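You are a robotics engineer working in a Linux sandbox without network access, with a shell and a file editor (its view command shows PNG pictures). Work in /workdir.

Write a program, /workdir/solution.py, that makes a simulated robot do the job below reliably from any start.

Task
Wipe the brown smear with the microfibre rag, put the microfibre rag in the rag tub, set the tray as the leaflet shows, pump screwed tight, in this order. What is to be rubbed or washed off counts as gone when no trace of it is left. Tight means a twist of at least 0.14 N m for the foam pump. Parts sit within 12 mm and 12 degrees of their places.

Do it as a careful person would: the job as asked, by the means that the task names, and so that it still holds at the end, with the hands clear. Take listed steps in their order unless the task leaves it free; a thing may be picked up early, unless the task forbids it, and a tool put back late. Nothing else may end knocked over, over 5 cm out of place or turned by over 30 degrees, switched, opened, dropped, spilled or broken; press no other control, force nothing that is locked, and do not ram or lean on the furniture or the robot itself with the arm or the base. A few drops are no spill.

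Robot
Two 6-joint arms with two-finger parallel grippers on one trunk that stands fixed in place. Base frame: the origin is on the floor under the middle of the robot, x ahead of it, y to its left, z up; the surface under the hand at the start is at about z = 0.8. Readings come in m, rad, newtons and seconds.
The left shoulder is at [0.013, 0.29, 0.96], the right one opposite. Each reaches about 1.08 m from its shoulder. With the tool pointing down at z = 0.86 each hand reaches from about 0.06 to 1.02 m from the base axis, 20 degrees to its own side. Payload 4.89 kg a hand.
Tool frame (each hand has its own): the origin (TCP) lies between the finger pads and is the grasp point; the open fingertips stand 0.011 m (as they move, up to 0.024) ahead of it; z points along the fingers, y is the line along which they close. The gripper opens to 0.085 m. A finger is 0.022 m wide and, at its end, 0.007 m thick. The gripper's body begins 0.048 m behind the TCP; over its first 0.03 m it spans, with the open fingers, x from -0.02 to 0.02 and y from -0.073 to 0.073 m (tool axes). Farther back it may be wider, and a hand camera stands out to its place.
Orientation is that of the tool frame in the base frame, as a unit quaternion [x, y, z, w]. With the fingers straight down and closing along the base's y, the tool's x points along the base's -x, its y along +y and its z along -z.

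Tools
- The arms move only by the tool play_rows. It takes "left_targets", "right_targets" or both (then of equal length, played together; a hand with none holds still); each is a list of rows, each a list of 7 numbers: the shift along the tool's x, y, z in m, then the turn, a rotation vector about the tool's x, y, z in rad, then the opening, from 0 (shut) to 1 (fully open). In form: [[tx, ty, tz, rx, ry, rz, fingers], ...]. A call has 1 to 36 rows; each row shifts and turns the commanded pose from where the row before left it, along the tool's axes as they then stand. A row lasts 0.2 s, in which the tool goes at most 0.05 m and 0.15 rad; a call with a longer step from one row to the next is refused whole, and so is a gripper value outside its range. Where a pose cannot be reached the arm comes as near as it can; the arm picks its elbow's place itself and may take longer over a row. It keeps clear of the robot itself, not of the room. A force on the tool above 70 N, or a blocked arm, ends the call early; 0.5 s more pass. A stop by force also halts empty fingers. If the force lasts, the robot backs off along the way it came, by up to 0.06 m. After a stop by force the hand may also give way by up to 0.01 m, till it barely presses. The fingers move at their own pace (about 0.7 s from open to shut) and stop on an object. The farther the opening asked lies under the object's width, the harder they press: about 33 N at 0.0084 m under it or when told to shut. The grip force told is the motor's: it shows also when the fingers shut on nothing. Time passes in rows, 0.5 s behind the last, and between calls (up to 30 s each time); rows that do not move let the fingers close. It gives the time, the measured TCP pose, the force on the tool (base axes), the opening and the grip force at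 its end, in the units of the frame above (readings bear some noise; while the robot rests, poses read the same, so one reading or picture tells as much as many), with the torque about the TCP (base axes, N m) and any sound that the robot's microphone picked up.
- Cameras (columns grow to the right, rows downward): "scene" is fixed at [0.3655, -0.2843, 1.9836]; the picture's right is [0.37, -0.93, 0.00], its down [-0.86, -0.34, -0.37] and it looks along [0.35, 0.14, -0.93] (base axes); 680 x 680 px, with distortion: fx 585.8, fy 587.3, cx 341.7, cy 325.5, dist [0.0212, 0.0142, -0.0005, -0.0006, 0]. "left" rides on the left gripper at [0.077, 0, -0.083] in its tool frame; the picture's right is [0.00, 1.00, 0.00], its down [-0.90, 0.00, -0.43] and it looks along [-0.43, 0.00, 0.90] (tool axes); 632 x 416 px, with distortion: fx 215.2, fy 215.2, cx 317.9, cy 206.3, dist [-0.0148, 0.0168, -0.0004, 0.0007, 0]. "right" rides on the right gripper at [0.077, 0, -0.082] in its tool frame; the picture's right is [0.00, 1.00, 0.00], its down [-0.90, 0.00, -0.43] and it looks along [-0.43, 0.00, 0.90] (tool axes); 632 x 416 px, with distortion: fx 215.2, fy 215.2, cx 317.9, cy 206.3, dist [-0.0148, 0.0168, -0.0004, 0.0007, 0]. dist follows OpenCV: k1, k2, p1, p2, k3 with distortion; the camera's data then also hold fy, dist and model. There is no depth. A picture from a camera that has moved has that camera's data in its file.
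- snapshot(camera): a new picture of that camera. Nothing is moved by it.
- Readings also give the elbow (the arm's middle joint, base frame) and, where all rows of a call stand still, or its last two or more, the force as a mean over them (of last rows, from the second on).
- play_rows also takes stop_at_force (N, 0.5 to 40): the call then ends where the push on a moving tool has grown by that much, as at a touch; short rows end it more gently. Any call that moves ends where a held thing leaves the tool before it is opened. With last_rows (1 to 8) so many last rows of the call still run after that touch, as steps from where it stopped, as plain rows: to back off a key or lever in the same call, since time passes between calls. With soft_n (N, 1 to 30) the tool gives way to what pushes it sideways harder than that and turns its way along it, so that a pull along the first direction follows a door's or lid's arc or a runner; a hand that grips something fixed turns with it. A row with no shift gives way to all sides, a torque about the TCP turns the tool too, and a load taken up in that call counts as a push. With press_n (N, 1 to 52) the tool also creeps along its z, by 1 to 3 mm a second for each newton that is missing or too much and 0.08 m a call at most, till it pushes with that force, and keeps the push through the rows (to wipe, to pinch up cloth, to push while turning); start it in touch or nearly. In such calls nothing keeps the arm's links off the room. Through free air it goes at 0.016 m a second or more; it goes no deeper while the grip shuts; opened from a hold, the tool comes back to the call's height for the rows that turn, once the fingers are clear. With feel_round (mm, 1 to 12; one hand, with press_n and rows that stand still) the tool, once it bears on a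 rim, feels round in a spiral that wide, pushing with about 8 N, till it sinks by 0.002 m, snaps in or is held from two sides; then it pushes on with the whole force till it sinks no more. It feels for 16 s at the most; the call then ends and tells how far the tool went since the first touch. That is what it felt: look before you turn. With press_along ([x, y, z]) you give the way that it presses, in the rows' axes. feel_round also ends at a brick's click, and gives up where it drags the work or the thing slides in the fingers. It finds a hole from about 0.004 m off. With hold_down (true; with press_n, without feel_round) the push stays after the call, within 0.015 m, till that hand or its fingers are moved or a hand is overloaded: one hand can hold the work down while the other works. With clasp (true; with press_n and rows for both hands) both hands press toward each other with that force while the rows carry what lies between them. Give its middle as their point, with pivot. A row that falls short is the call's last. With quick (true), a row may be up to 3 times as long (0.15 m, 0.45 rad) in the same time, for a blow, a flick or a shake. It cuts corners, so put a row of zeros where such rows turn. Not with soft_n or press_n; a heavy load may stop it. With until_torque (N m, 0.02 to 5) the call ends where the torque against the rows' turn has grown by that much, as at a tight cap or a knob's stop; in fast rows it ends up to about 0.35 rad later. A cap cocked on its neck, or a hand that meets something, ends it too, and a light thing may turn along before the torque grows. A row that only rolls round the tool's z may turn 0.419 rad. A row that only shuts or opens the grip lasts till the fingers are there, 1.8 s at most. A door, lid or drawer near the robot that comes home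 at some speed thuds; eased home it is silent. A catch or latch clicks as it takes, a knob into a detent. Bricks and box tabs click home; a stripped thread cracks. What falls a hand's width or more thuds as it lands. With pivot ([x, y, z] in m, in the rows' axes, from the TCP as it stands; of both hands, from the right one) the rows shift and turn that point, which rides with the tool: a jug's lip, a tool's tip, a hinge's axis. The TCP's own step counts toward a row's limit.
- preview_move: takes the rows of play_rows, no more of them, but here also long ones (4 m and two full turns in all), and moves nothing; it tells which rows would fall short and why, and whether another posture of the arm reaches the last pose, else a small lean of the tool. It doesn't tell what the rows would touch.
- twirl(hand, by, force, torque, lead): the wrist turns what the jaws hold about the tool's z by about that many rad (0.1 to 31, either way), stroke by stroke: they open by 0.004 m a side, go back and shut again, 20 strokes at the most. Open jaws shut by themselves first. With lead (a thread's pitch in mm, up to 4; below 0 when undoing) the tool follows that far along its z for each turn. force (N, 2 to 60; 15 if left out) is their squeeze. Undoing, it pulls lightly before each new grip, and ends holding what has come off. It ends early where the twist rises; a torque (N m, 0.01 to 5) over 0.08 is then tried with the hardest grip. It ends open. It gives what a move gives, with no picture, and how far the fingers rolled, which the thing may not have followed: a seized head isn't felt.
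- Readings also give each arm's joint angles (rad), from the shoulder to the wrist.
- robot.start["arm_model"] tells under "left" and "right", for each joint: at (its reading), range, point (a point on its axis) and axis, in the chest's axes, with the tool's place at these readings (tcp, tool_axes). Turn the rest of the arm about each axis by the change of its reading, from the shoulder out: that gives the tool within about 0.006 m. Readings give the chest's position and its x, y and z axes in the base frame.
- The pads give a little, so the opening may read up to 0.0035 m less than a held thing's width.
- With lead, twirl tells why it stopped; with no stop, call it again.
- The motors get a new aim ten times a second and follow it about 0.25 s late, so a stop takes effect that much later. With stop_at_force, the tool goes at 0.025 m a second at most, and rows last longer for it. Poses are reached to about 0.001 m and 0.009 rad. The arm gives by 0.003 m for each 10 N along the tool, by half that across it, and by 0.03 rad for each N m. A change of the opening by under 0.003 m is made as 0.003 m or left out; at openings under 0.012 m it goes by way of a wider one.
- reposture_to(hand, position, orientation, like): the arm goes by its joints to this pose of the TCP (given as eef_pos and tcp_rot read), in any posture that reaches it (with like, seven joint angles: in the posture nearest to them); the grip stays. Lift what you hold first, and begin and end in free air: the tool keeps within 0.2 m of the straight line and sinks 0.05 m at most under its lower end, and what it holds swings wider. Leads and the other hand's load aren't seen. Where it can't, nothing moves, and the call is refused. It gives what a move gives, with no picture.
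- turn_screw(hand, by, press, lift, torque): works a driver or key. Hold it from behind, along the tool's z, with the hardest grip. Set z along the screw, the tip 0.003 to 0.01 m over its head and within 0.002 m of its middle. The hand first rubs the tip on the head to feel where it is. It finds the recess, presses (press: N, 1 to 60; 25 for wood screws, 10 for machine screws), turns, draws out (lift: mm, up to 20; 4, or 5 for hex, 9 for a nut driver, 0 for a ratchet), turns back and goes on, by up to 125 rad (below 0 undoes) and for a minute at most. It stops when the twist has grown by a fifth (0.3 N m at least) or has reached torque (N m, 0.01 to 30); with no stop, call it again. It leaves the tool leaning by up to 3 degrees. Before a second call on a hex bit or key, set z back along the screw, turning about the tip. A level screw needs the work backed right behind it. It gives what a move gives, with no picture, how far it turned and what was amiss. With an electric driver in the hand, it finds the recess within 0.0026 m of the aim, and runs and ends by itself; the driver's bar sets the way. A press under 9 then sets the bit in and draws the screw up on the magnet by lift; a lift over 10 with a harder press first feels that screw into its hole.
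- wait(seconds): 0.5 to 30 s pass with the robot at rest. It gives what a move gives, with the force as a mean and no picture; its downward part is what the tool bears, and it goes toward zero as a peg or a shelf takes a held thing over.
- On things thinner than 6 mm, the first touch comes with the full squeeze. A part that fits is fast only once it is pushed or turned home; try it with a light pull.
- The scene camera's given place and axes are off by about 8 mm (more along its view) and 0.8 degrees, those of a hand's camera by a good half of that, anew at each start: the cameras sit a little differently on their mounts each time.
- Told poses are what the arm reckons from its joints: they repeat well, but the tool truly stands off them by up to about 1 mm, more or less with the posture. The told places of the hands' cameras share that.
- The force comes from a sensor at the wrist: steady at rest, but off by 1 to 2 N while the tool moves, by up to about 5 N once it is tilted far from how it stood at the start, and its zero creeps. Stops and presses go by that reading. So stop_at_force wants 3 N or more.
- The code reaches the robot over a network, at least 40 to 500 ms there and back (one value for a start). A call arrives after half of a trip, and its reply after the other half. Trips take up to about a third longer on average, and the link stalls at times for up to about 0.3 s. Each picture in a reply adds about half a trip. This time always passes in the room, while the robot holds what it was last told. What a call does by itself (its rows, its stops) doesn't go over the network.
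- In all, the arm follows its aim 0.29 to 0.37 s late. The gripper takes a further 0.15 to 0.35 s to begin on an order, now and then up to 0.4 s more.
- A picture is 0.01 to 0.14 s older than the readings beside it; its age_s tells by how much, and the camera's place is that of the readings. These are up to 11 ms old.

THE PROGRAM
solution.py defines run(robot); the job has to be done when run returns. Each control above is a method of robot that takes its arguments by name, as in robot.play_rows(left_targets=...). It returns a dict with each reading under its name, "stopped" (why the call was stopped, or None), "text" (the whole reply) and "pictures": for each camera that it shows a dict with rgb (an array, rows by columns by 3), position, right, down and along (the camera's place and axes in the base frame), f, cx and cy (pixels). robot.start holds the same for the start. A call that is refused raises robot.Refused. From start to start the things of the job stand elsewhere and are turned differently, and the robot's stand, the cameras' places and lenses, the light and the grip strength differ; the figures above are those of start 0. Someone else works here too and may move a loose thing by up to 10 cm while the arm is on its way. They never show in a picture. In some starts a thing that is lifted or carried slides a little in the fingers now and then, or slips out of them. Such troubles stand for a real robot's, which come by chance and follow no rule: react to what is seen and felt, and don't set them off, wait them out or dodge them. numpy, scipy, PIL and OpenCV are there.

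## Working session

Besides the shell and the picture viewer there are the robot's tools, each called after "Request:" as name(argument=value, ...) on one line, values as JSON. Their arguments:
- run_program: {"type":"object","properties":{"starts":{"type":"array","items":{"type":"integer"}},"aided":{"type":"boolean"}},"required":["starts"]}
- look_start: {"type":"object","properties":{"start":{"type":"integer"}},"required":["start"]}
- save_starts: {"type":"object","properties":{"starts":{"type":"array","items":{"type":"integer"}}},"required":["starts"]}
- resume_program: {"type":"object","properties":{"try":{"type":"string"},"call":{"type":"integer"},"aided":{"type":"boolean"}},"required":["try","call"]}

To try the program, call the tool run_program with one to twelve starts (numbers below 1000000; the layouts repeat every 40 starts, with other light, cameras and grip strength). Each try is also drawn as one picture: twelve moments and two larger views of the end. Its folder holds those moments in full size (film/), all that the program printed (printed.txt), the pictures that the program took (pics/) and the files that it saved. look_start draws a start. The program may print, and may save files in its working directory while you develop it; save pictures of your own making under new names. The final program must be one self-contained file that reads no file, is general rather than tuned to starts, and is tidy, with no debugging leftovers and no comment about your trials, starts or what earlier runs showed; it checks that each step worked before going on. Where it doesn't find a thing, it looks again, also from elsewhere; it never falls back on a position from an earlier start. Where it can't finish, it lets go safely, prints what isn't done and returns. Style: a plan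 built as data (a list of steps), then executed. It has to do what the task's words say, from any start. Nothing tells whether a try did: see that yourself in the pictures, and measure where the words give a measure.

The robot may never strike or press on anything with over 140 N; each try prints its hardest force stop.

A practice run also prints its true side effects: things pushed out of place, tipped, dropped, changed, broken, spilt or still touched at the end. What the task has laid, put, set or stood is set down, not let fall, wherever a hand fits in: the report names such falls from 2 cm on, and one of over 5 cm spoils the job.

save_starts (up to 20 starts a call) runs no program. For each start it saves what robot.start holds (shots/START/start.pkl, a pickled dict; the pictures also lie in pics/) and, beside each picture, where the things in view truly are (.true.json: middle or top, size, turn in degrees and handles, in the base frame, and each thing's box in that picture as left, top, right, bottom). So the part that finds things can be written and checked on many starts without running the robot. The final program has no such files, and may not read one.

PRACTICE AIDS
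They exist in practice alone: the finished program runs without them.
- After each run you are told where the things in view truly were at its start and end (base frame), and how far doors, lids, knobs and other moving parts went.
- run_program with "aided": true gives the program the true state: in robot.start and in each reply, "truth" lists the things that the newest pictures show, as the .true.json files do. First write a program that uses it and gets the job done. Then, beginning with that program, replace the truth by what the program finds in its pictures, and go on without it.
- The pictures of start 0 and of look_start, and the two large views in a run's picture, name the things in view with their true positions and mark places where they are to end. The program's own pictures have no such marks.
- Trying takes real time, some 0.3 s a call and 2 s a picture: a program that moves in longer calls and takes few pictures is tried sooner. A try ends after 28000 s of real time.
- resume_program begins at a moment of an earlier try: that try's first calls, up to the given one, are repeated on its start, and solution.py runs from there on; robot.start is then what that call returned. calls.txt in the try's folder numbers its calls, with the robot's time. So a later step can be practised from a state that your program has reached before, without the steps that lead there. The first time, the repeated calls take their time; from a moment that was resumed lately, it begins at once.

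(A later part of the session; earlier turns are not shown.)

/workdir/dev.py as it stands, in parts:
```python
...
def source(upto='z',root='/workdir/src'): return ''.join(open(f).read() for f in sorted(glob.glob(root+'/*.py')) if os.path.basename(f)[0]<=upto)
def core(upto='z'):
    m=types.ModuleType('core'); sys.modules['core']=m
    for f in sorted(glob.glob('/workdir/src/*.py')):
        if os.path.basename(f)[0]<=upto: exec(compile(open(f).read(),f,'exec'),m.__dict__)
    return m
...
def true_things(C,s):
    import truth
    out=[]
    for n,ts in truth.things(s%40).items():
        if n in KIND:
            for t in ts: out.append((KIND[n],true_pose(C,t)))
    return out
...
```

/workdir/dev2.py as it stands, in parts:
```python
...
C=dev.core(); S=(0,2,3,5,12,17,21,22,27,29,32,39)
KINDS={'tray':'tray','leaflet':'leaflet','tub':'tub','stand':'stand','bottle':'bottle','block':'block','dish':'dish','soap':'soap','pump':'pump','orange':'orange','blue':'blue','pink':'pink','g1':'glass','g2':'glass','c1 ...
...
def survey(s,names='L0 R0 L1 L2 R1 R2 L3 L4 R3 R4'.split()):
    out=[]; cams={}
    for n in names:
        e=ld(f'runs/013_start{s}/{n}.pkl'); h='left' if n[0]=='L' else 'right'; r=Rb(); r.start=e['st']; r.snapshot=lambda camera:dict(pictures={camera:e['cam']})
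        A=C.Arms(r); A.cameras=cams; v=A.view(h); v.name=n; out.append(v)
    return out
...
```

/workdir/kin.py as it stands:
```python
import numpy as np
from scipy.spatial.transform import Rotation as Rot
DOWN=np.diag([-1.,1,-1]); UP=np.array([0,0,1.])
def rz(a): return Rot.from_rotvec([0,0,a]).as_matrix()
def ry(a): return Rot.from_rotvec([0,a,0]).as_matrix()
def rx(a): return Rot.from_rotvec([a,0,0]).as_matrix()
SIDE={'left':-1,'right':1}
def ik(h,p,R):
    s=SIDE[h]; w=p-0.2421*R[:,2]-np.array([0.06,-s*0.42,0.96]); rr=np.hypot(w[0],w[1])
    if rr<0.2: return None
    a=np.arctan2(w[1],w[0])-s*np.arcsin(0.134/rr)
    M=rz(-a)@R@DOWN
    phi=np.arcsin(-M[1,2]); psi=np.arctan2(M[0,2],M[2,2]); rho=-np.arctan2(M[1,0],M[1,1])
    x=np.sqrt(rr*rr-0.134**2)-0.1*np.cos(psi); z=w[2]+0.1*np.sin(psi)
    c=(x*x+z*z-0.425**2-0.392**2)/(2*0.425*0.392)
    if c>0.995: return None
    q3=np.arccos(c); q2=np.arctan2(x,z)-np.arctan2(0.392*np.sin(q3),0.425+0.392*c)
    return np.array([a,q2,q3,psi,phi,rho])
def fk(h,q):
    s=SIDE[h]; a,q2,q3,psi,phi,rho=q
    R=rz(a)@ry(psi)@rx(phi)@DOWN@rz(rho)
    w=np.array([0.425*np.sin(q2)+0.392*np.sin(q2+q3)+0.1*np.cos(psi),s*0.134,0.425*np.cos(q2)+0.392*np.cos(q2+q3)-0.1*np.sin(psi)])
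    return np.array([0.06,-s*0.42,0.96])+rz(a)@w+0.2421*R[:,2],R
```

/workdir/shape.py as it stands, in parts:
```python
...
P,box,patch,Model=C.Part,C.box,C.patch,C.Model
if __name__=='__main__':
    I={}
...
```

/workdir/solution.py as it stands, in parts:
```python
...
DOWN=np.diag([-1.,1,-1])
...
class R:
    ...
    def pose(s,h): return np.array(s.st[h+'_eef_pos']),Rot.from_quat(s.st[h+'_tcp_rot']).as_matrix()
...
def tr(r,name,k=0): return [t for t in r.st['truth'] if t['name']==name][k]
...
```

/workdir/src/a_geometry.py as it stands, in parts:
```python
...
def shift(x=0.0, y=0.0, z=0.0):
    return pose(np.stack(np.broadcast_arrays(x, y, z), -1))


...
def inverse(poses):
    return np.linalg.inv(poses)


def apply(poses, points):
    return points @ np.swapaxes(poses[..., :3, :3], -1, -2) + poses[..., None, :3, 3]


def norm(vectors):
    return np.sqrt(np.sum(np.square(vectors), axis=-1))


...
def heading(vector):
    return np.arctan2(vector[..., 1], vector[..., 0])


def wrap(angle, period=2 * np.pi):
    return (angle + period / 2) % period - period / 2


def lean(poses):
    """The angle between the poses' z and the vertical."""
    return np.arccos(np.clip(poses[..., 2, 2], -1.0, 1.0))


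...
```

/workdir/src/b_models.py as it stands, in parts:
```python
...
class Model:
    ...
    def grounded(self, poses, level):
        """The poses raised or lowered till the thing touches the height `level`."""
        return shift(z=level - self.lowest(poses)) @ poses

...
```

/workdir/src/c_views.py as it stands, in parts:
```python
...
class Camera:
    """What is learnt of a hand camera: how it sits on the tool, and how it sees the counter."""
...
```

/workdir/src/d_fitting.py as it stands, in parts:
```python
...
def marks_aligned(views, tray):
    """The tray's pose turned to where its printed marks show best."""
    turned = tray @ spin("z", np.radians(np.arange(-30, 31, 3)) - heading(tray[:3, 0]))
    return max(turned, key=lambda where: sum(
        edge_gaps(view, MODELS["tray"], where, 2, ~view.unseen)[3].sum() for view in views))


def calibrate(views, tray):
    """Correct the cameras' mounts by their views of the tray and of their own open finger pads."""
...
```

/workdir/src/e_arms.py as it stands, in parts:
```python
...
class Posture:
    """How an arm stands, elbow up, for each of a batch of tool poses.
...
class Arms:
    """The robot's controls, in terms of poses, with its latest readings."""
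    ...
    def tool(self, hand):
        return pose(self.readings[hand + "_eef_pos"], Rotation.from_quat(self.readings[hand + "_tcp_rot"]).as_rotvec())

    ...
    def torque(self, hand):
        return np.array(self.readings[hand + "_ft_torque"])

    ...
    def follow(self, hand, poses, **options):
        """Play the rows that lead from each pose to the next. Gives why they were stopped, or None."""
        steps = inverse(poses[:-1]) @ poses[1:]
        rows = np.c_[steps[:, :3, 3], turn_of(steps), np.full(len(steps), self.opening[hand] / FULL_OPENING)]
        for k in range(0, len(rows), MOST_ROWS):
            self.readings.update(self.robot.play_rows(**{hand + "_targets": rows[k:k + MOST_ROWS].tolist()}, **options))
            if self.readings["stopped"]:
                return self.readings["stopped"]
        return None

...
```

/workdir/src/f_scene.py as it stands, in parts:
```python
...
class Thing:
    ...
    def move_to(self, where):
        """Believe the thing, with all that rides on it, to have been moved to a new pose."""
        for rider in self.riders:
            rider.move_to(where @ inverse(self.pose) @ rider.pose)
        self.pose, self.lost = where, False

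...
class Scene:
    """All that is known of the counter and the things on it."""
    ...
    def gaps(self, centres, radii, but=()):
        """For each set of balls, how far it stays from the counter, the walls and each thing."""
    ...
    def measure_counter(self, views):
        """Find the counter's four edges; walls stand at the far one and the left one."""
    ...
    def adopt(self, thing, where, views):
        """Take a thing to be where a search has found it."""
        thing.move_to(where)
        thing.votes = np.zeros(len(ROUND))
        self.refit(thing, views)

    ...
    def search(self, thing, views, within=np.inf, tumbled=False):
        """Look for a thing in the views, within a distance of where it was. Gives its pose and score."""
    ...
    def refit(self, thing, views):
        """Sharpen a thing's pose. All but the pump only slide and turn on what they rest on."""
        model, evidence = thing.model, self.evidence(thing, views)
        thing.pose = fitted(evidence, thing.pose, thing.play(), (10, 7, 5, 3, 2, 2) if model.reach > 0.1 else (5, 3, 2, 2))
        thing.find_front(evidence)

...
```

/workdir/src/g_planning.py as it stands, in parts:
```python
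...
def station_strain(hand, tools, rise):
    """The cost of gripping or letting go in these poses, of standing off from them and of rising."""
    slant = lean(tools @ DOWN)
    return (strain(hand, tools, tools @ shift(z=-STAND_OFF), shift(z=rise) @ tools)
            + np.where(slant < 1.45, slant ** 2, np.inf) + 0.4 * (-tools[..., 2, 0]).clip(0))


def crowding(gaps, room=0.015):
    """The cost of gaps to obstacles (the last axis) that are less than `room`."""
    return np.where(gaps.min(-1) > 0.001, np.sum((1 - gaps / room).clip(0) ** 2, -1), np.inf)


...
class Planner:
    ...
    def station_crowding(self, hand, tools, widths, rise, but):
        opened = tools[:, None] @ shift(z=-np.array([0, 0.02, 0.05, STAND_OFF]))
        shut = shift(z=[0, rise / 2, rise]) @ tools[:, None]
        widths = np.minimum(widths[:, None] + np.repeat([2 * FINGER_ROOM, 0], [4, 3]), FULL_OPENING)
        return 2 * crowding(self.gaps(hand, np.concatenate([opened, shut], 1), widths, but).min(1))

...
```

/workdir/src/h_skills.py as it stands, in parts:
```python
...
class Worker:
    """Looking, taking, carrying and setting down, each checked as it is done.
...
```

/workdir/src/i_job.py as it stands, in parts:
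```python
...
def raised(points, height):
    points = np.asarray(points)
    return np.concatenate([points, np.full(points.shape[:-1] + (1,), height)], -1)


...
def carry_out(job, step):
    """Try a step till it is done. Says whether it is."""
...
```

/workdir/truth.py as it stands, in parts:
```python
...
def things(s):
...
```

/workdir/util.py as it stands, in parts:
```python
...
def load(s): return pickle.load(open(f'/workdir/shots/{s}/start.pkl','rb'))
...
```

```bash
        points = apply(inverse(poses), raised(self.scene.smear[::3], COUNTER + 0.01))
        gaps = np.min([part.distance(points.reshape(-1, 3)) for part in thing.model.solids], axis=0)
        return gaps.reshape(points.shape[:-1]).min(-1)

    def clear_smear(self):
        """Move aside what stands on the smear, or so near that the rag would sweep it along."""
        scene = self.scene
        for _ in range(12):
            loose = [thing for thing in scene.known() if thing.kind in GRASPS
                     and self.gap_to_smear(thing, thing.pose) < RAG_SWEEP]
            if loose:
                thing = max(loose, key=lambda thing: thing.model.height)
                self.bring(thing, self.aside(thing, 2))
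                continue
            view = self.inspect(raised(scene.smear.mean(0), COUNTER))
            scene.smear = scene.patch_of([view], ["smear"], COUNTER, but=(), near=scene.smear)
            covering = [scene[name] for name in self.dragged if self.gap_to_smear(scene[name], scene[name].pose) < 0.012]
            if covering:
                self.dragged[covering[0].name] += self.drag(covering[0], self.way_off_smear(covering[0]))
            elif all(self.gap_to_smear(thing, thing.pose) >= RAG_SWEEP for thing in scene.known() if thing.kind in GRASPS):
                return
        raise Setback("the smear cannot be got clear")

    def way_off_smear(self, thing):
        """The short pull that takes the tray or the tub farthest from the smear without meeting anything."""
        ways = 0.04 * SPOKES[::5 if thing.name == "tray" else 45] @ thing.pose[:3, :3].T
        moved = pose(ways) @ thing.pose
        shells = apply(moved, thing.model.corners)
        free = self.scene.gaps(shells, 0.0, [thing])[:, 1:].min(-1) > 0.005
        return ways[np.argmax(free + self.gap_to_smear(thing, moved))]

    def see_rag(self, view):
        self.rag = self.scene.patch_of([view], RAG_PAINTS, COUNTER + 0.015, but=[self.scene["tray"], self.scene["tub"]])
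        return len(self.rag) > 300

    def find_rag(self):
        for spot in [raised(self.rag.mean(0), COUNTER)] * bool(len(self.rag)) + [self.scene["tray"].middle] + SWEEP[::-1]:
            if self.see_rag(self.inspect(spot, distance=0.38)):
                return
        raise Setback("the rag is nowhere to be seen")

    def plan_pinch(self):
        """The hand, and the tool's pose, for pinching the rag across its middle and taking it to the tub."""
        middle = self.rag.mean(0)
        along = heading(np.linalg.svd(self.rag - middle, full_matrices=False)[2][0])
        inner = self.rag[np.argsort(norm(self.rag - middle))[[0, 20, 50, 90, 140, 200]]]
        options = []
        for hand in HANDS:
            onward = self.planner.stance(hand, [raised(self.scene["tub"].middle[:2], PINCH_HEIGHT + 0.02)], 0.03)[0]
            for point in raised(inner, PINCH_HEIGHT):
                cost, turn = self.planner.stance(hand, [point], RAG_OPENING, along + ENDS)
                options.append((cost + onward + 20 * norm(point[:2] - middle), hand, pose(point) @ turn))
        cost, hand, tool = min(options, key=lambda option: option[0])
        if np.isinf(cost):
            raise Setback("the rag is out of reach")
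        return hand, tool

    def take_rag(self):
        """Pinch the rag up from wherever it lies."""
        for _ in range(5):
            if self.has_rag:
                return
            if len(self.rag) <= 300:
                self.find_rag()
            hand, tool = self.plan_pinch()
            middle = self.rag.mean(0)
            self.make_way_for(hand)
            self.arms.opening[hand] = RAG_OPENING
            self.travel(hand, shift(z=0.15) @ tool)
            if not self.see_rag(self.look(hand)) or norm(self.rag.mean(0) - middle) > 0.02:
                continue
            self.go(hand, shift(z=0.025) @ tool, pace=0.025)
            self.go(hand, shift(z=-0.025) @ tool, pace=0.004, stop_at_force=TOUCH)
            self.arms.set_fingers(hand, 0.0, rows=9, press_n=5, press_along=(-tool[2, :3]).tolist())
            self.hand, self.has_rag, self.rag = hand, True, self.rag[:1]
            self.go(hand, shift(z=RAG_CARRIED - PINCH_HEIGHT) @ tool, pace=0.025)
        raise Setback("the rag could not be taken")

    def lanes(self, stain):
        """The ends of strokes that cover a stain and keep clear of the things round it."""
        grid = GRID.reshape(-1, 2)
        grid = grid[norm(grid - stain.mean(0)) < 0.2]
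        grid = grid[cdist(grid, stain[::3]).min(1) < 0.02]
        grid = grid[self.scene.gaps(raised(grid, COUNTER + 0.015)[:, None], 0.0)[:, 1:].min(-1) > RAG_ROOM]
        low, high = stain[:, 0].min(), stain[:, 0].max()
        count = int((high - low) / LANE) + 1
        lanes = [grid[np.abs(grid[:, 0] - low - (k + 0.5) / count * (high - low)) < GRID_STEP] for k in range(count)]
        return [lane[[lane[:, 1].argmin(), lane[:, 1].argmax()]] for lane in lanes if len(lane)]

    def rub(self, stain):
        """Press the rag on the counter and go to and fro over a stain, lane by lane and back again."""
        hand, lanes = self.hand, self.lanes(stain)
        if not lanes:
            raise Setback("the rag cannot be brought to what is left of the smear")
        points = np.concatenate([stain.mean(0)[None]] + [lane[[0, 1, 0]] for lane in lanes + lanes[::-1]] + [stain.mean(0)[None]])
        cost, turn = self.planner.stance(hand, raised(np.concatenate(lanes), PINCH_HEIGHT), 0.01)
        if np.isinf(cost):
            raise Setback("the smear is out of reach")
        start = pose(raised(points[0], PINCH_HEIGHT)) @ turn
        self.make_way_for(hand)
        self.travel(hand, shift(z=RAG_CARRIED - PINCH_HEIGHT) @ start)
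        self.go(hand, shift(z=0.025) @ start, pace=0.025)
        self.go(hand, shift(z=-0.02) @ start, pace=0.004, stop_at_force=TOUCH)
        strokes = pose(raised(points[1:], self.arms.tool(hand)[2, 3])) @ turn
        stopped = self.go(hand, *strokes, pace=0.02, press_n=WIPING_PUSH, press_along=(-turn[2, :3]).tolist())
        self.go(hand, shift(z=RAG_CARRIED - PINCH_HEIGHT) @ self.arms.tool(hand), pace=0.025)
        if stopped:
            raise Setback(f"the wiping was cut short: {stopped}")

    def over_tub(self):
        """Bring the rag over the middle of the tub, along its length. Gives the pose for letting go."""
        tub = self.scene["tub"]
        point = raised(tub.middle[:2], PINCH_HEIGHT + 0.02)
        yaws = heading(tub.pose[:3, 0]) + np.add.outer(ENDS, [-0.3, 0, 0.3]).ravel()
        cost, turn = self.planner.stance(self.hand, [point], 0.05, yaws)
        if np.isinf(cost):
            raise Setback("the tub is out of reach")
        self.make_way_for(self.hand)
        self.travel(self.hand, pose(raised(point[:2], RAG_CARRIED + 0.01)) @ turn)
        return pose(point) @ turn

    def wipe_smear(self):
        """Rub till the other hand's camera finds no trace."""
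        stain = self.scene.smear
        for _ in range(4):
            self.take_rag()
            self.rub(stain)
            self.over_tub()
            stain = self.scene.traces(self.inspect(raised(self.scene.smear.mean(0), COUNTER), pitch=0.3))
            if not len(stain):
                self.scene.smear = stain
                return
        raise Setback("traces of the smear are left")

    def stow_rag(self):
        """Lower the rag into the tub and see that it lies within the rim."""
        tub = self.scene["tub"]
        for _ in range(4):
            self.take_rag()
            tool, aimed = self.over_tub(), tub.middle
            if not self.scene.track(tub, self.look(self.hand)):
                self.find(tub)
            if norm(tub.middle - aimed) > 0.01:
                continue
            self.go(self.hand, shift(z=0.03) @ tool, pace=0.015)
            self.go(self.hand, tool, pace=0.005, stop_at_force=TOUCH)
            self.has_rag = False
            self.arms.set_fingers(self.hand, 0.05)
            self.go(self.hand, shift(z=0.12) @ tool, pace=0.015)
            view = self.inspect(tub.middle, pitch=0.0)
            if self.scene.track(tub, view) and self.see_rag(view):
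                offsets = np.abs(apply(inverse(tub.pose), raised(self.rag, COUNTER)))[:, :2]
                if np.mean((offsets < tub.model.corners.max(0)[:2]).all(1)) > 0.9:
                    return
        raise Setback("the rag does not lie in the tub")

    def put_back(self, name):
        """Draw the tray or the tub back if it had to make way for the wiping."""
        for _ in range(3):
            if norm(self.dragged[name]) < 0.02:
                return
            self.dragged[name] += self.drag(self.scene[name], -self.dragged[name])
        raise Setback(f"the {name} is not back in its place")

    def goal_of(self, name):
        support, place, sink = SEATS[name]
        places = place @ spin("z", ANY_SIDE) if name == "pump" else self.scene[name].model.alike(place)
        return Goal(places, self.scene[support], sink)

    def seat(self, name, goal=None):
        """Bring a part to its place, after what it rests on."""
        thing, goal = self.scene[name], goal or self.goal_of(name)
        if goal.support.name in SEATS and name != "pump":
            self.seat(goal.support.name)
        self.bring(thing, goal)
        if thing.model.symmetry == 2 and (inverse(goal.poses[0]) @ thing.pose)[0, 0] < 0:
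            thing.pose = thing.pose @ spin("z", np.pi)

    def stand_bottle(self):
        """Stand the bottle on its mark or, if the hands could not screw the pump on there, nearer on the tray."""
        tray = self.scene["tray"]
        places = shift(BOTTLE_MARK[0] - np.array([0, 0.04, 0.08, 0.12]), 0, TRAY_FLOOR)
        costs = [self.planner.steadying(tray.pose @ place)[0] + 3 * bool(k) + 0.3 * k for k, place in enumerate(places)]
        self.seat("bottle", Goal(places[[np.argmin(costs)]], tray))

    def screw_pump(self):
        """One hand steadies the bottle; the other turns the collar, stroke by stroke, till it is tight."""
        bottle, pump = self.scene["bottle"], self.scene["pump"]
        if not self.goal_of("pump").met_by(pump) or not bottle.upright:
            self.stand_bottle()
            self.seat("pump")
        cost, hand, tool = self.planner.steadying(bottle.pose)
        if np.isinf(cost):
            raise Setback("the two hands cannot get at the bottle")
        driver, aimed = other(hand), bottle.pose
        self.travel(driver, PARKED[driver])
        self.arms.opening[hand] = opening = self.planner.opening(hand, tool, 0.054)
        self.travel(hand, tool @ shift(z=-STAND_OFF))
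        if not self.scene.track(bottle, self.look(hand)) or norm((bottle.pose - aimed)[:3, 3]) > 0.008:
            raise Setback("the bottle is not where it was")
        self.close_on(hand, bottle, pose((bottle.pose - aimed)[:3, 3]) @ tool, 0.054, STEADYING.squeeze)
        try:
            self.tighten(driver)
        finally:
            self.withdraw(hand, opening)
            self.travel(hand, PARKED[hand])
        view = self.inspect(pump.middle, pitch=0.9, distance=0.22, but=[bottle, pump])
        if not (self.scene.track(bottle, view) and self.scene.track(pump, view)) or pump.pose[2, 3] - bottle.pose[2, 3] > 0.0205:
            raise Setback("the pump is not screwed home")

    def collar_grip(self, hand):
        """The grip on the pump's collar, with the nozzle clear of the fingers, that leaves most room to turn."""
        bottle, pump = self.scene["bottle"], self.scene["pump"]
        foot = raised(bottle.pose[:2, 3], pump.pose[2, 3])
        tools = pose(foot) @ spin("z", heading(pump.pose[:3, 0]) + ENDS) @ COLLAR_GRIP
        rolls = Posture(hand, tools).roll
        return tools[np.argmin(np.where(rolls > -ROLL_RANGE, rolls, np.inf))]

    def tighten(self, hand):
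        bottle, pump = self.scene["bottle"], self.scene["pump"]
        self.arms.opening[hand] = FULL_OPENING
        self.travel(hand, self.collar_grip(hand) @ shift(z=-STAND_OFF))
        self.scene.track(pump, self.look(hand))
        for _ in range(7):
            tool = self.collar_grip(hand)
            self.travel(hand, tool @ shift(z=-STAND_OFF))
            self.close_on(hand, pump, tool, 0.0366, 0.012)
            grip, idle = inverse(self.arms.tool(hand)) @ pump.pose, self.arms.torque(hand)[2]
            angles = np.r_[0, 0, 0, np.arange(0, ROLL_RANGE - Posture(hand, tool).roll, 0.14)]
            stopped = self.arms.follow(hand, spin("z", angles) @ shift(z=angles * THREAD_PITCH / (2 * np.pi)),
                                       press_n=SCREWING_PUSH, until_torque=TIGHT)
            twist = self.arms.torque(hand)[2] - idle
            pump.move_to(self.arms.tool(hand) @ grip)
            self.withdraw(hand, FULL_OPENING)
            if stopped:
                print(f"the pump stopped turning under a twist of {twist:.2f} N m")
                return
        raise Setback("the pump does not get tight")

    def check_tray(self):
        """Look at the finished tray from two sides, and mend what is amiss."""
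        for side in (np.pi - 0.9, np.pi + 0.9):
            view = self.inspect(self.scene["tray"].middle, side, 0.45, 0.33)
            for name in ("tray", *SEATS):
                if self.scene.agreement(self.scene[name], view)[1] > 0.4:
                    self.scene.track(self.scene[name], view)
        for name in SEATS:
            self.seat(name)

    def let_go(self):
        """Set down whatever is held."""
        if self.held:
            self.put(self.aside(self.held, 4))

    def park(self):
        self.let_go()
        if self.has_rag:
            self.stow_rag()
        for hand in sorted(HANDS, key=lambda hand: self.arms.tool(hand)[2, 3]):
            self.travel(hand, PARKED[hand])


Step = namedtuple("Step", "purpose action arguments", defaults=[()])
PLAN = [
    Step("find the things", Job.survey),
    Step("clear the smear", Job.clear_smear),
    Step("wipe the smear", Job.wipe_smear),
    Step("put the rag in the tub", Job.stow_rag),
    Step("leave the tub in its place", Job.put_back, ("tub",)),
    Step("leave the tray in its place", Job.put_back, ("tray",)),
    Step("stand the bottle on the tray", Job.stand_bottle),
    Step("put the pump in the bottle", Job.seat, ("pump",)),
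    Step("screw the pump tight", Job.screw_pump),
    *(Step(f"put the {name} in its place", Job.seat, (name,)) for name in SEATS if name != "pump"),
    Step("check the tray", Job.check_tray),
    Step("clear the hands", Job.park),
]
TRIES = 4


def carry_out(job, step):
    """Try a step till it is done. Says whether it is."""
    for _ in range(TRIES):
        try:
            job.let_go()
            step.action(job, *step.arguments)
            print(f"done: {step.purpose}")
            return True
        except (Setback, job.arms.robot.Refused) as setback:
            print(f"setback ({step.purpose}): {setback}")
    return False


def run(robot):
    job, undone = Job(robot), []
    for step in PLAN:
        if (PLAN[0] in undone and step is not PLAN[-1]) or not carry_out(job, step):
            undone.append(step)
    for step in undone:
        print(f"NOT DONE: {step.purpose}")
E
python - <<'E'
p='/workdir/src/f_scene.py'; s=open(p).read()
i=s.index('    def patch_of('); j=s.index('    def measure_counter')
s=s[:i]+'''    def patch_of(self, views, paints, level, but, near=None):
        """The grid's points in the largest patch that has these paints, or in those that touch given points."""
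        chance = self.plan_view(views, lambda view: view.chance(paints), level, but)[0]
        inside = (chance > 0.4) & self.on_counter(GRID, 0.02)
        inside = cv2.morphologyEx(inside.astype(np.uint8), cv2.MORPH_OPEN, np.ones((3, 3)))
        count, patches = cv2.connectedComponents(cv2.dilate(inside, np.ones((5, 5))))
        sizes = np.bincount(patches[inside > 0], minlength=count + 1)
        return GRID[(patches == sizes.argmax()) & (inside > 0)]

    def traces(self, view):
        """The points of the smear's place that still look stained."""
        chance = self.plan_view([view], lambda view: view.chance(["smear"]), but=())[0]
        inside = cv2.morphologyEx((chance > 0.4).astype(np.uint8), cv2.MORPH_OPEN, np.ones((2, 2)))
        points = GRID[inside > 0]
        return points[cdist(points, self.smear).min(1) < 0.005]

'''+s[j:]
open(p,'w').write(s)
E
python -c "
import dev,time; t=time.time(); C=dev.core(); print(time.time()-t,{k:(len(g.poses),set(g.widths)) for k,g in C.GRASPS.items()})"
```

```text
0.9158926010131836 {'bottle': (888, {np.float64(0.054)}), 'pump': (654, {np.float64(0.0366), np.float64(0.0314)}), 'dish': (92, {np.float64(0.055), np.float64(0.078)}), 'soap': (92, {np.float64(0.0376), np.float64(0.0596)}), 'glass': (552, {np.float64(0.05)}), 'cover': (552, {np.float64(0.058)}), 'block': (26, {np.float64(0.042)}), 'orange': (1104, {np.float64(0.027)}), 'blue': (1104, {np.float64(0.027)}), 'pink': (1104, {np.float64(0.027)})}
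```

```bash
cd /workdir && cat > wrap.py <<'E'


# ================================================================== DEV WRAPPER
import builtins, pickle, time, traceback
_LOG, _EV, _N, _T = [], [], [0], [0.0]
def print(*a): builtins.print(f"[{_N[0]} {_T[0]:.0f}s]", *a, flush=True)
class _Spy:
    def __init__(s, robot): s._r = robot; s.start = robot.start; s.Refused = robot.Refused
    def __getattr__(s, name):
        f = getattr(s._r, name)
        def g(**kw):
            o = f(**kw); _N[0] += 1; _T[0] = o.get('time', _T[0])
            _LOG.append(dict(n=_N[0], name=name, kw=kw, reply={k: v for k, v in o.items() if k != 'pictures'},
                             cam={h: {k: v for k, v in c.items() if k != 'rgb'} for h, c in (o.get('pictures') or {}).items()}))
            if o.get('stopped') and not ({'stop_at_force', 'until_torque'} & set(kw)): print('STOPPED', o['stopped'])
            return o
        return g
def _state(job):
    sc = job.scene
    return dict(n=_N[0], things={k: dict(pose=t.pose, lost=t.lost, riders=[r.name for r in t.riders], votes=t.votes) for k, t in sc.things.items()},
                low=sc.low.copy(), high=sc.high.copy(), smear=sc.smear, opening=dict(job.arms.opening),
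                cams={h: dict(mount=c.mount, told_mount=c.told_mount, counter_colour=c.counter_colour) for h, c in job.arms.cameras.items()},
                job={k: (v.name if isinstance(v, Thing) else pickle.loads(pickle.dumps(v))) for k, v in vars(job).items() if k not in ('arms', 'scene', 'planner')})
def _restore(job, st):
    sc = job.scene
    for k, d in st['things'].items():
        t = sc[k]; t.pose, t.lost, t.votes, t.riders = d['pose'], d['lost'], d['votes'], [sc[r] for r in d['riders']]
    sc.low, sc.high, sc.smear = st['low'], st['high'], st['smear']; job.arms.opening = dict(st['opening'])
    for k, v in st['job'].items(): setattr(job, k, sc[v] if k == 'held' and v else v)
def _spy_method(cls, name):
    f = getattr(cls, name)
    def g(self, thing, *a, **k):
        before = _state(_JOB[0]); out = f(self, thing, *a, **k)
        _EV.append(dict(what=name, n=_N[0], thing=thing.name, state=before, after=thing.pose, out=out, votes=thing.votes)); return out
    setattr(cls, name, g)
_JOB = []
for _m in ('track', 'track_in_hand', 'search'): _spy_method(Scene, _m)
_view = Arms.view
def _view2(self, hand):
    v = _view(self, hand); _EV.append(dict(what='view', n=_N[0], hand=hand, state=_state(_JOB[0]))); return v
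Arms.view = _view2
_take = Worker.take
def _take2(self, thing, tr):
    t = thing.pose @ tr.grasp
    print(f"take {thing.name} {tr.hand} cost {tr.cost:.2f} w {tr.width} tilt {np.degrees(lean(t @ DOWN)):.0f} roll {Posture(tr.hand, t).roll:.1f} to {tr.goal.support}"); return _take(self, thing, tr)
Worker.take = _take2
def run(robot):
    spy = _Spy(robot); job = Job(spy); _JOB.append(job); steps = []; first = 0; t0 = time.time(); c0 = time.process_time()
    if RESUME:
        old = pickle.load(open(f'/workdir/runs/{RESUME[0]}/log.pkl', 'rb')); first = RESUME[1]; st = dict(old['steps'])[first]
        _restore(job, st); _N[0] = st['n']; job.arms.readings = {**[l for l in old['log'] if l['n'] == st['n']][0]['reply'], **robot.start}
        for h in HANDS:
            l = [l for l in old['log'] if h in l['cam']][0]; r = l['reply']
            c = job.arms.cameras[h] = Camera(dict(l['cam'][h], rgb=np.zeros((416, 632, 3))), pose(r[h + '_eef_pos'], Rotation.from_quat(r[h + '_tcp_rot']).as_rotvec()))
            vars(c).update(st['cams'][h])
        _LOG.extend(l for l in old['log'] if l['n'] <= st['n']); steps = [s for s in old['steps'] if s[0] < first]
    def dump(): pickle.dump(dict(log=_LOG, ev=_EV, steps=steps, end=_state(job), resume=RESUME), open('log.pkl', 'wb'))
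    try:
        bad = []
        for k, step in list(enumerate(PLAN))[first:LAST]:
            steps.append((k, _state(job)))
            if not carry_out(job, step):
                bad.append(step.purpose)
                if STOP_ON_FAIL or k == 0: break
            dump()
        steps.append((k + 1, _state(job)))
        if EXTRA: exec(EXTRA, globals(), dict(job=job, robot=spy))
        print('NOT DONE', bad, 'real', round(time.time() - t0), 'cpu', round(time.process_time() - c0))
    except Exception:
        print(traceback.format_exc())
    finally:
        dump()
E
cat > mk.py <<'E'
"""python mk.py final | python mk.py dev [LAST=n] [RESUME=('014_start0',3)] [STOP_ON_FAIL=0] [EXTRA=@file]"""
import sys,dev
src=dev.source()
if sys.argv[1]=='dev':
    o=dict(LAST='None',RESUME='None',STOP_ON_FAIL='1',EXTRA='None'); o.update(a.split('=',1) for a in sys.argv[2:])
    if o['EXTRA'].startswith('@'): o['EXTRA']=repr(open(o['EXTRA'][1:]).read())
    src+='\n'+''.join(f'{k} = {v}\n' for k,v in o.items())+open('/workdir/wrap.py').read()
open('/workdir/solution.py','w').write(src); compile(src,'solution.py','exec'); print(len(src.splitlines()),'lines')
E
python mk.py dev LAST=1
```

```text
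2030 lines
```

Request:
run_program(starts=[0,1], aided=true)

```text
start 0: the program ran to its end; ended at 47 s after 24 calls; force stops 0; side effects: none; picture: runs/014_start0/film.png
truly, at the start (base frame, m): microfibre rag middle [0.696, -0.151, 0.807], its own corners [[0.589, -0.116, 0.805], [0.586, -0.128, 0.808], [0.782, -0.091, 0.807], [0.786, -0.089, 0.805]], 53% lying open; brown smear middle [0.678, 0.135, 0.8], turned -90.0 degrees; tub top [0.733, 0.368, 0.804], turned -75.0 degrees; guest tray middle [0.7, -0.151, 0.812], turned -89.0 degrees; foam wash bottle middle [0.959, -0.454, 0.862], turned -127.0 degrees; miniature block middle [0.699, -0.393, 0.812], turned -114.0 degrees; body lotion miniature middle [1.042, -0.546, 0.841], turned -170.0 degrees; mouth rinse miniature middle [0.891, -0.455, 0.841], turned 96.0 degrees; face gel miniature middle [0.521, -0.405, 0.841], turned 45.0 degrees; tooth glass middle [0.884, 0.131, 0.843], turned -58.0 degrees; glass cover middle [0.793, 0.135, 0.808], turned -66.0 degrees; tooth glass middle [0.99, 0.126, 0.843], turned 9.0 degrees; glass cover middle [0.687, 0.145, 0.808], turned -147.0 degrees; china dish middle [0.696, -0.541, 0.808], turned 92.0 degrees; guest soap middle [0.724, -0.677, 0.811], turned 68.0 degrees; foam pump middle [0.802, -0.525, 0.811], turned -30.0 degrees
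truly, at the end (base frame, m): microfibre rag middle [0.696, -0.151, 0.807], its own corners [[0.589, -0.116, 0.805], [0.586, -0.128, 0.808], [0.782, -0.091, 0.807], [0.786, -0.089, 0.805]], 53% lying open; brown smear middle [0.678, 0.135, 0.8], turned -90.0 degrees; tub top [0.733, 0.368, 0.804], turned -75.0 degrees; guest tray middle [0.7, -0.151, 0.812], turned -89.0 degrees; foam wash bottle middle [0.959, -0.454, 0.862], turned -127.0 degrees; miniature block middle [0.699, -0.393, 0.812], turned -114.0 degrees; body lotion miniature middle [1.042, -0.546, 0.841], turned -170.0 degrees; mouth rinse miniature middle [0.891, -0.455, 0.841], turned 96.0 degrees; face gel miniature middle [0.521, -0.405, 0.841], turned 45.0 degrees; tooth glass middle [0.884, 0.131, 0.843], turned -58.0 degrees; glass cover middle [0.793, 0.135, 0.808], turned -66.0 degrees; tooth glass middle [0.99, 0.126, 0.843], turned 9.0 degrees; glass cover middle [0.687, 0.145, 0.808], turned -147.0 degrees; china dish middle [0.696, -0.541, 0.808], turned 92.0 degrees; guest soap middle [0.724, -0.677, 0.811], turned 68.0 degrees; foam pump middle [0.802, -0.525, 0.811], turned -30.0 degrees
[24 46s] done: find the things
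[24 46s] NOT DONE [] real 54 cpu 24

start 1: the program ran to its end; ended at 42 s after 23 calls; force stops 0; side effects: none; picture: runs/014_start1/film.png
truly, at the start (base frame, m): microfibre rag middle [0.664, -0.097, 0.807], its own corners [[0.558, -0.059, 0.805], [0.555, -0.071, 0.808], [0.752, -0.039, 0.807], [0.756, -0.037, 0.805]], 53% lying open; brown smear middle [0.578, 0.185, 0.8], turned -90.0 degrees; tub top [0.729, 0.362, 0.804], turned -89.0 degrees; guest tray middle [0.668, -0.097, 0.812], turned -90.0 degrees; foam wash bottle middle [0.785, -0.438, 0.862], turned 43.0 degrees; miniature block middle [0.589, -0.347, 0.812], turned 84.0 degrees; body lotion miniature middle [0.593, -0.47, 0.841], turned -34.0 degrees; mouth rinse miniature middle [0.615, -0.558, 0.841], turned -105.0 degrees; face gel miniature middle [0.459, -0.364, 0.841], turned 70.0 degrees; tooth glass middle [0.738, 0.109, 0.843], turned -78.0 degrees; glass cover middle [0.586, 0.151, 0.808], turned -25.0 degrees; tooth glass middle [0.687, 0.196, 0.843], turned 169.0 degrees; glass cover middle [0.916, 0.2, 0.808], turned -31.0 degrees; china dish middle [0.638, -0.655, 0.808], turned -125.0 degrees; guest soap middle [0.789, -0.586, 0.811], turned -134.0 degrees; foam pump middle [0.918, -0.502, 0.811], turned 82.0 degrees
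truly, at the end (base frame, m): microfibre rag middle [0.664, -0.097, 0.807], its own corners [[0.558, -0.059, 0.805], [0.555, -0.071, 0.808], [0.752, -0.039, 0.807], [0.756, -0.037, 0.805]], 53% lying open; brown smear middle [0.578, 0.185, 0.8], turned -90.0 degrees; tub top [0.729, 0.362, 0.804], turned -89.0 degrees; guest tray middle [0.668, -0.097, 0.812], turned -90.0 degrees; foam wash bottle middle [0.785, -0.438, 0.862], turned 43.0 degrees; miniature block middle [0.589, -0.347, 0.812], turned 84.0 degrees; body lotion miniature middle [0.593, -0.47, 0.841], turned -34.0 degrees; mouth rinse miniature middle [0.615, -0.558, 0.841], turned -105.0 degrees; face gel miniature middle [0.459, -0.364, 0.841], turned 70.0 degrees; tooth glass middle [0.738, 0.109, 0.843], turned -78.0 degrees; glass cover middle [0.586, 0.151, 0.808], turned -25.0 degrees; tooth glass middle [0.687, 0.196, 0.843], turned 169.0 degrees; glass cover middle [0.916, 0.2, 0.808], turned -31.0 degrees; china dish middle [0.638, -0.655, 0.808], turned -125.0 degrees; guest soap middle [0.789, -0.586, 0.811], turned -134.0 degrees; foam pump middle [0.918, -0.502, 0.811], turned 82.0 degrees
[23 42s] done: find the things
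[23 42s] NOT DONE [] real 50 cpu 23
```

```bash
cd /workdir && cat > t8.py <<'E'
from dev2 import *
import os
out={}
for s in S:
    vs=survey(s); sc=C.Scene(KINDS); tray=sc['tray']; tray.move_to(sc.search(tray,vs[:6])[0]); sc.refit(tray,vs[:6]); tray.pose=C.marks_aligned(vs[6:],tray.pose)
    tray.pose=C.calibrate(vs,tray.pose); sc.measure_counter(vs[:6]); sm=np.array(truth.things(s)['brown smear'][0]['centre'][:2])
    for n in ('leaflet','tub','stand'): sc.adopt(sc[n],sc.search(sc[n],vs)[0],vs)
    out[s]={n:sc[n].pose for n in ('leaflet','stand')}
    print(s,*[f"{n} rel tray {(sc[n].pose-tray.pose)[:2,3].round(3)} rel smear {(sc[n].pose[:2,3]-sm).round(3)} yaw {np.degrees(C.heading(sc[n].pose[:3,0])):.0f}" for n in ('leaflet','stand')],flush=True)
pickle.dump(out,open('fixed.pkl','wb'))
E
python t8.py
```

```text
0 leaflet rel tray [ 0.254 -0.04 ] rel smear [ 0.275 -0.326] yaw 2 stand rel tray [ 0.172 -0.238] rel smear [ 0.194 -0.524] yaw -177
2 leaflet rel tray [0.268 0.022] rel smear [ 0.253 -0.301] yaw -9 stand rel tray [ 0.163 -0.223] rel smear [ 0.148 -0.545] yaw 77
3 leaflet rel tray [ 0.322 -0.087] rel smear [ 0.279 -0.286] yaw -0 stand rel tray [ 0.236 -0.322] rel smear [ 0.193 -0.521] yaw 88
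5 leaflet rel tray [0.294 0.002] rel smear [ 0.272 -0.292] yaw -2 stand rel tray [ 0.213 -0.227] rel smear [ 0.191 -0.521] yaw 121
12 leaflet rel tray [0.217 0.001] rel smear [ 0.276 -0.278] yaw -3 stand rel tray [ 0.133 -0.243] rel smear [ 0.192 -0.523] yaw 86
17 leaflet rel tray [0.225 0.006] rel smear [ 0.263 -0.282] yaw -5 stand rel tray [ 0.087 -0.226] rel smear [ 0.126 -0.513] yaw 105
21 leaflet rel tray [ 0.171 -0.005] rel smear [ 0.257 -0.299] yaw -6 stand rel tray [ 0.107 -0.227] rel smear [ 0.193 -0.521] yaw 111
22 leaflet rel tray [ 0.231 -0.093] rel smear [ 0.256 -0.361] yaw 7 stand rel tray [ 0.104 -0.283] rel smear [ 0.129 -0.551] yaw 132
27 leaflet rel tray [ 0.291 -0.006] rel smear [ 0.248 -0.297] yaw -7 stand rel tray [ 0.237 -0.229] rel smear [ 0.194 -0.52 ] yaw 1
29 leaflet rel tray [ 0.195 -0.024] rel smear [ 0.283 -0.277] yaw -5 stand rel tray [ 0.106 -0.266] rel smear [ 0.194 -0.519] yaw -174
32 leaflet rel tray [ 0.2   -0.007] rel smear [ 0.255 -0.279] yaw -1 stand rel tray [ 0.135 -0.252] rel smear [ 0.19  -0.524] yaw 73
39 leaflet rel tray [ 0.221 -0.016] rel smear [ 0.268 -0.298] yaw -3 stand rel tray [ 0.14  -0.243] rel smear [ 0.187 -0.524] yaw 48
```

```bash
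cd /workdir && cat > mock.py <<'E'
"""kinematic dry run of the plan on true layouts: python mock.py 'range(40)' [v]"""
import dev,truth,pickle,sys,time,numpy as np,builtins,traceback
C=dev.core(); FIX=pickle.load(open('fixed.pkl','rb')); V=len(sys.argv)>2
class Robot:
    class Refused(Exception): pass
    def __init__(s):
        s.T={h:C.PARKED[h].copy() for h in C.HANDS}; s.w={h:.085 for h in C.HANDS}; s.t=0; s.turn=0; s.obj={h:0 for h in C.HANDS}; s.start=s.read(); s.minease=1
    def read(s,stopped=None):
        o=dict(stopped=stopped,time=s.t)
        for h in C.HANDS: o.update({h+'_eef_pos':s.T[h][:3,3],h+'_tcp_rot':C.Rotation.from_matrix(s.T[h][:3,:3]).as_quat(),h+'_width':s.w[h],h+'_ft_torque':[0,0,0]})
        return o
    def play_rows(s,**kw):
        h='left' if 'left_targets' in kw else 'right'; stopped=None; s.t+=.9
        assert 1<=len(kw[h+'_targets'])<=36
        for r in kw[h+'_targets']:
            assert C.norm(r[:3])<=.05 and C.norm(r[3:6])<=.15 and 0<=r[6]<=1,r
            s.T[h]=s.T[h]@C.pose(r[:3],r[3:6]); s.t+=.2; s.w[h]=max(r[6]*.085,s.obj[h] if r[6]*.085<s.obj[h] else 0)
            if r[6]*.085>s.obj[h]+.001 and s.w[h]>0 and s.closed.get(h): s.obj[h]=0; s.closed[h]=False
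            if r[6]*.085<s.obj[h]: s.closed[h]=True
            s.minease=min(s.minease,C.Posture(h,s.T[h]).ease)
            if 'until_torque' in kw:
                s.turn+=r[5]
                if s.turn>9.5: stopped='torque'; break
        return s.read(stopped)
class FV:
    def __init__(s,tool): s.tool=tool
def view(a,h): a.robot.t+=.5; return FV(a.tool(h))
C.Arms.view=view; C.Scene.review=lambda *a,**k:None; C.Scene.track=lambda s,t,v:True; C.Scene.track_in_hand=lambda *a:True
C.Scene.agreement=lambda *a:(1,1); C.Scene.traces=lambda s,v:np.zeros((0,2)); C.Worker.read_label=lambda s,t:None
close=C.Worker.close_on
def close_on(s,h,t,tool,w,q): s.arms.robot.obj[h]=w; return close(s,h,t,tool,w,q)
C.Worker.close_on=close_on
take=C.Worker.take; NOTE=[]
def take2(s,t,tr):
    T=t.pose@tr.grasp; tl=np.degrees(C.lean(T@C.DOWN))
    if V or tr.cost>2.5 or (tr.goal.support is None and not len(s.scene.smear)): NOTE.append(f"{t.name[:9]}:{tr.hand[0]} c{tr.cost:.1f} t{tl:.0f}{'' if tr.goal.support else ' aside'}")
    take(s,t,tr)
C.Worker.take=take2
drag=C.Worker.drag
def drag2(s,t,w): NOTE.append(f'drag {t.name} {w[:2].round(2)}'); return drag(s,t,w)
C.Worker.drag=drag2
sf=C.Arms.set_fingers
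def sf2(a,h,w,rows=1,**o):
    if w==0: a.robot.obj[h]=.007
    return sf(a,h,w,rows,**o)
C.Arms.set_fingers=sf2
C.print=lambda *a:NOTE.append(' '.join(map(str,a))) if not a[0].startswith(('done','the pump stopped')) else None
def make(s):
    r=Robot(); r.closed={}; j=C.Job(r); sc=j.scene; tt=dev.true_things(C,s); T=truth.things(s); sm=np.array(T['brown smear'][0]['centre'][:2])
    for t in sc.things.values():
        m=[i for i,(k,W) in enumerate(tt) if k==t.kind]
        if m: t.move_to(tt.pop(m[0])[1])
    for t in sc.things.values():
        if t.pose is not None and t.kind!='pump': t.pose=t.model.grounded(t.pose,.8)
    sc['leaflet'].move_to(FIX[s]['leaflet'] if s in FIX else C.shift(*(sm+[.265,-.29]),.8)); sc['stand'].move_to(FIX[s]['stand'] if s in FIX else C.shift(*(sm+[.192,-.522]),.8))
    sc.low,sc.high=sm+[-.34,-.985],sm+[.503,.413]
    G=C.GRID.reshape(-1,2); full=G[C.norm((G-sm)/[.0525,.085])<1]
    def patch(views,paints,level,but,near=None):
        if 'smear' in paints: return full[sc.gaps(C.raised(full,.802)[:,None],0.)[:,3:].min(-1)>0]
        W=sc['tub'].pose if getattr(j,'stowed',0) else sc['tray'].pose
        return G[(np.abs(C.apply(C.inverse(W),C.raised(G,.8))[:,:2])<[.09,.05]).all(1)]
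    sc.patch_of=patch; sc.smear=patch(0,['smear'],0,0); j.rag=patch(0,['rag'],0,0)
    ot=j.over_tub
    def ot2(): j.stowed=1; return ot()
    j.over_tub=ot2
    return j
if __name__=='__main__':
  for s in eval(sys.argv[1]):
    NOTE.clear(); j=make(s); c0=time.process_time(); C.TRIES=1
    try:
        for st in C.PLAN[1:]:
            if st.action is C.Job.screw_pump:
                tg=j.tighten
                def t2(h): tg(h); j.scene['pump'].pose[2,3]=j.scene['bottle'].pose[2,3]+.017
                j.tighten=t2
            if not C.carry_out(j,st): break
    except Exception: NOTE.append(traceback.format_exc()[-600:])
    print(s,f'{j.arms.robot.t:.0f}s cpu {time.process_time()-c0:.0f} ease {j.arms.robot.minease:.1f}','; '.join(NOTE),flush=True)
E
OMP_NUM_THREADS=1 python mock.py '[0,3]' v
```

```text
0 563s cpu 9 ease 0.3 right cov:l c2.4 t20 aside; left cove:l c2.3 t20 aside; bottle:r c0.4 t10; pump:r c2.5 t38; dish:r c3.2 t10; soap:r c2.5 t20; right gla:l c0.5 t20; left glas:l c0.9 t30; right cov:l c2.6 t20; left cove:l c2.6 t10; block:r c2.0 t20; orange mi:r c1.0 t30; blue mini:r c0.3 t0; pink mini:r c0.2 t0
3 615s cpu 12 ease 0.1 right cov:l c2.4 t10 aside; drag tray [-0.01 -0.04]; drag tray [-0.01 -0.04]; drag tray [0.02 0.08]; bottle:r c0.2 t0; pump:r c4.7 t3 aside; pump:r c3.4 t43; dish:r c3.1 t30; soap:r c2.7 t20; right gla:l c0.9 t30; left glas:l c0.2 t0; right cov:l c2.5 t10; left cove:l c2.5 t10; block:r c2.0 t20; orange mi:r c0.2 t0; blue mini:r c0.2 t0; pink mini:r c0.5 t10
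```

```bash
cd /workdir && python - <<'E'
p='src/g_planning.py'; s=open(p).read()
s=s.replace("np.where(slant < 1.45, slant ** 2, np.inf)","np.where(slant < 1.45, 0.6 * slant * (1 + slant), np.inf)")
s=s.replace('''        return 2 * crowding(self.gaps(hand, np.concatenate([opened, shut], 1), widths, but).min(1))''','''        gaps = self.gaps(hand, np.concatenate([opened, shut], 1), widths, but).min(1)
        return 2 * crowding(gaps, np.where(np.isin(np.arange(gaps.shape[1]), (0, 3)), 0.004, 0.015))''')
open(p,'w').write(s)
E
export OMP_NUM_THREADS=1; (python mock.py 'range(0,40,2)' > m0.txt & python mock.py 'range(1,40,2)' > m1.txt; wait); sort -n m0.txt m1.txt | cut -c1-330
```

```text
0 562s cpu 11 ease 0.3 pump:r c2.8 t48; soap:r c2.8 t20
1 587s cpu 17 ease 0.4 pump:r c3.2 t2 aside; pump:r c2.7 t48; soap:r c2.8 t20
2 584s cpu 15 ease -0.0 pump:r c8.7 t30 aside; pump:r c2.8 t28; soap:r c2.9 t20
3 599s cpu 14 ease 0.3 drag tray [-0.01 -0.04]; drag tray [-0.01 -0.04]; drag tray [0.02 0.08]; pump:r c3.6 t7 aside; pump:r c3.2 t33; soap:r c2.8 t20
4 559s cpu 10 ease 0.4 pump:r c2.8 t49; soap:r c2.8 t20
5 546s cpu 12 ease 0.5 pump:r c2.9 t48; soap:r c2.9 t20
6 625s cpu 12 ease 0.0 drag tub [0.   0.04]; drag tub [-0.   -0.04]; pump:r c2.9 t48; soap:r c3.5 t40
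7 570s cpu 12 ease 0.8 pump:r c3.0 t28; soap:r c2.8 t20
8 553s cpu 12 ease -0.0 pump:r c3.0 t28; soap:r c2.8 t20
9 569s cpu 11 ease 0.0 pump:r c2.9 t18; soap:r c3.9 t40
10 574s cpu 9 ease 0.0 drag tub [-0.    0.04]; drag tub [ 0.   -0.04]; pump:r c2.9 t48; soap:r c3.4 t20
11 553s cpu 14 ease -0.1 pump:r c4.3 t15; soap:r c2.8 t20
12 539s cpu 10 ease 0.2 soap:r c2.8 t20
13 541s cpu 14 ease 0.1 pump:r c4.1 t30; soap:r c2.9 t20
14 576s cpu 15 ease -0.1 pump:r c4.2 t16; soap:r c2.8 t20
15 536s cpu 9 ease 0.5 pump:r c3.4 t33; soap:r c2.9 t20
16 552s cpu 10 ease 0.2 pump:r c2.9 t48; soap:r c2.8 t20
17 548s cpu 12 ease 0.5 pump:r c9.0 t31 aside; pump:r c2.7 t48; soap:r c2.8 t20
18 559s cpu 13 ease 0.0 pump:l c5.0 t13; soap:r c2.8 t20
19 596s cpu 13 ease 0.1 pump:r c4.4 t30; soap:r c2.8 t20
20 560s cpu 15 ease 0.1 pump:r c3.6 t8; soap:r c4.3 t30
21 169s cpu 4 ease 1.0 drag tub [0.02 0.03]; drag tub [-0.02 -0.03]; setback (put the pump in the bottle): there is no way to grip the pump
22 606s cpu 13 ease 0.6 pump:r c8.0 t31 aside; pump:r c2.7 t48; soap:r c2.8 t20
23 591s cpu 11 ease 0.1 pump:r c3.2 t8; soap:r c2.9 t20; orange mi:r c2.8 t50 aside
24 549s cpu 10 ease 0.5 pump:r c3.1 t28; soap:r c3.5 t40
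25 604s cpu 12 ease 0.1 bottle:r c1.5 t30 aside; pump:r c3.4 t43; soap:r c2.9 t20
26 210s cpu 5 ease 1.0 pump:r c3.4 t36; setback (screw the pump tight): no free way for the right hand
27 162s cpu 4 ease 1.0 setback (put the pump in the bottle): there is no way to grip the pump
28 599s cpu 15 ease -0.1 bottle:r c1.3 t20 aside; pump:r c4.9 t23; soap:r c2.7 t20
29 603s cpu 11 ease 0.5 drag tub [-0.    0.04]; drag tub [-0.    0.04]; drag tub [ 0.01 -0.08]; pump:r c2.9 t40; soap:r c3.0 t20
30 566s cpu 9 ease 0.5 pump:r c2.9 t38; soap:r c3.0 t20
31 589s cpu 12 ease 0.2 pump:r c3.7 t43; soap:r c2.9 t20
32 624s cpu 12 ease -0.1 pump:r c6.6 t15 aside; pump:r c3.2 t53; soap:r c4.0 t10 aside; soap:r c2.7 t20
33 587s cpu 9 ease 0.4 pump:r c2.9 t28; soap:r c2.9 t20
34 600s cpu 14 ease 0.0 pump:r c3.9 t22 aside; pump:r c2.7 t28; soap:r c2.8 t20
35 598s cpu 9 ease 0.4 drag tub [-0.02  0.03]; drag tub [ 0.02 -0.03]; pump:r c3.0 t23; dish:r c1.4 t10 aside; soap:r c2.8 t20
36 545s cpu 14 ease 0.0 pump:r c3.7 t16; soap:r c2.8 t20
37 578s cpu 13 ease 0.4 bottle:r c1.6 t30 aside; pump:r c2.9 t28; soap:r c2.9 t20
38 559s cpu 8 ease 0.5 pump:r c2.9 t38; soap:r c2.7 t20
39 188s cpu 5 ease 0.7 setback (put the pump in the bottle): there is no way to grip the pump
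```

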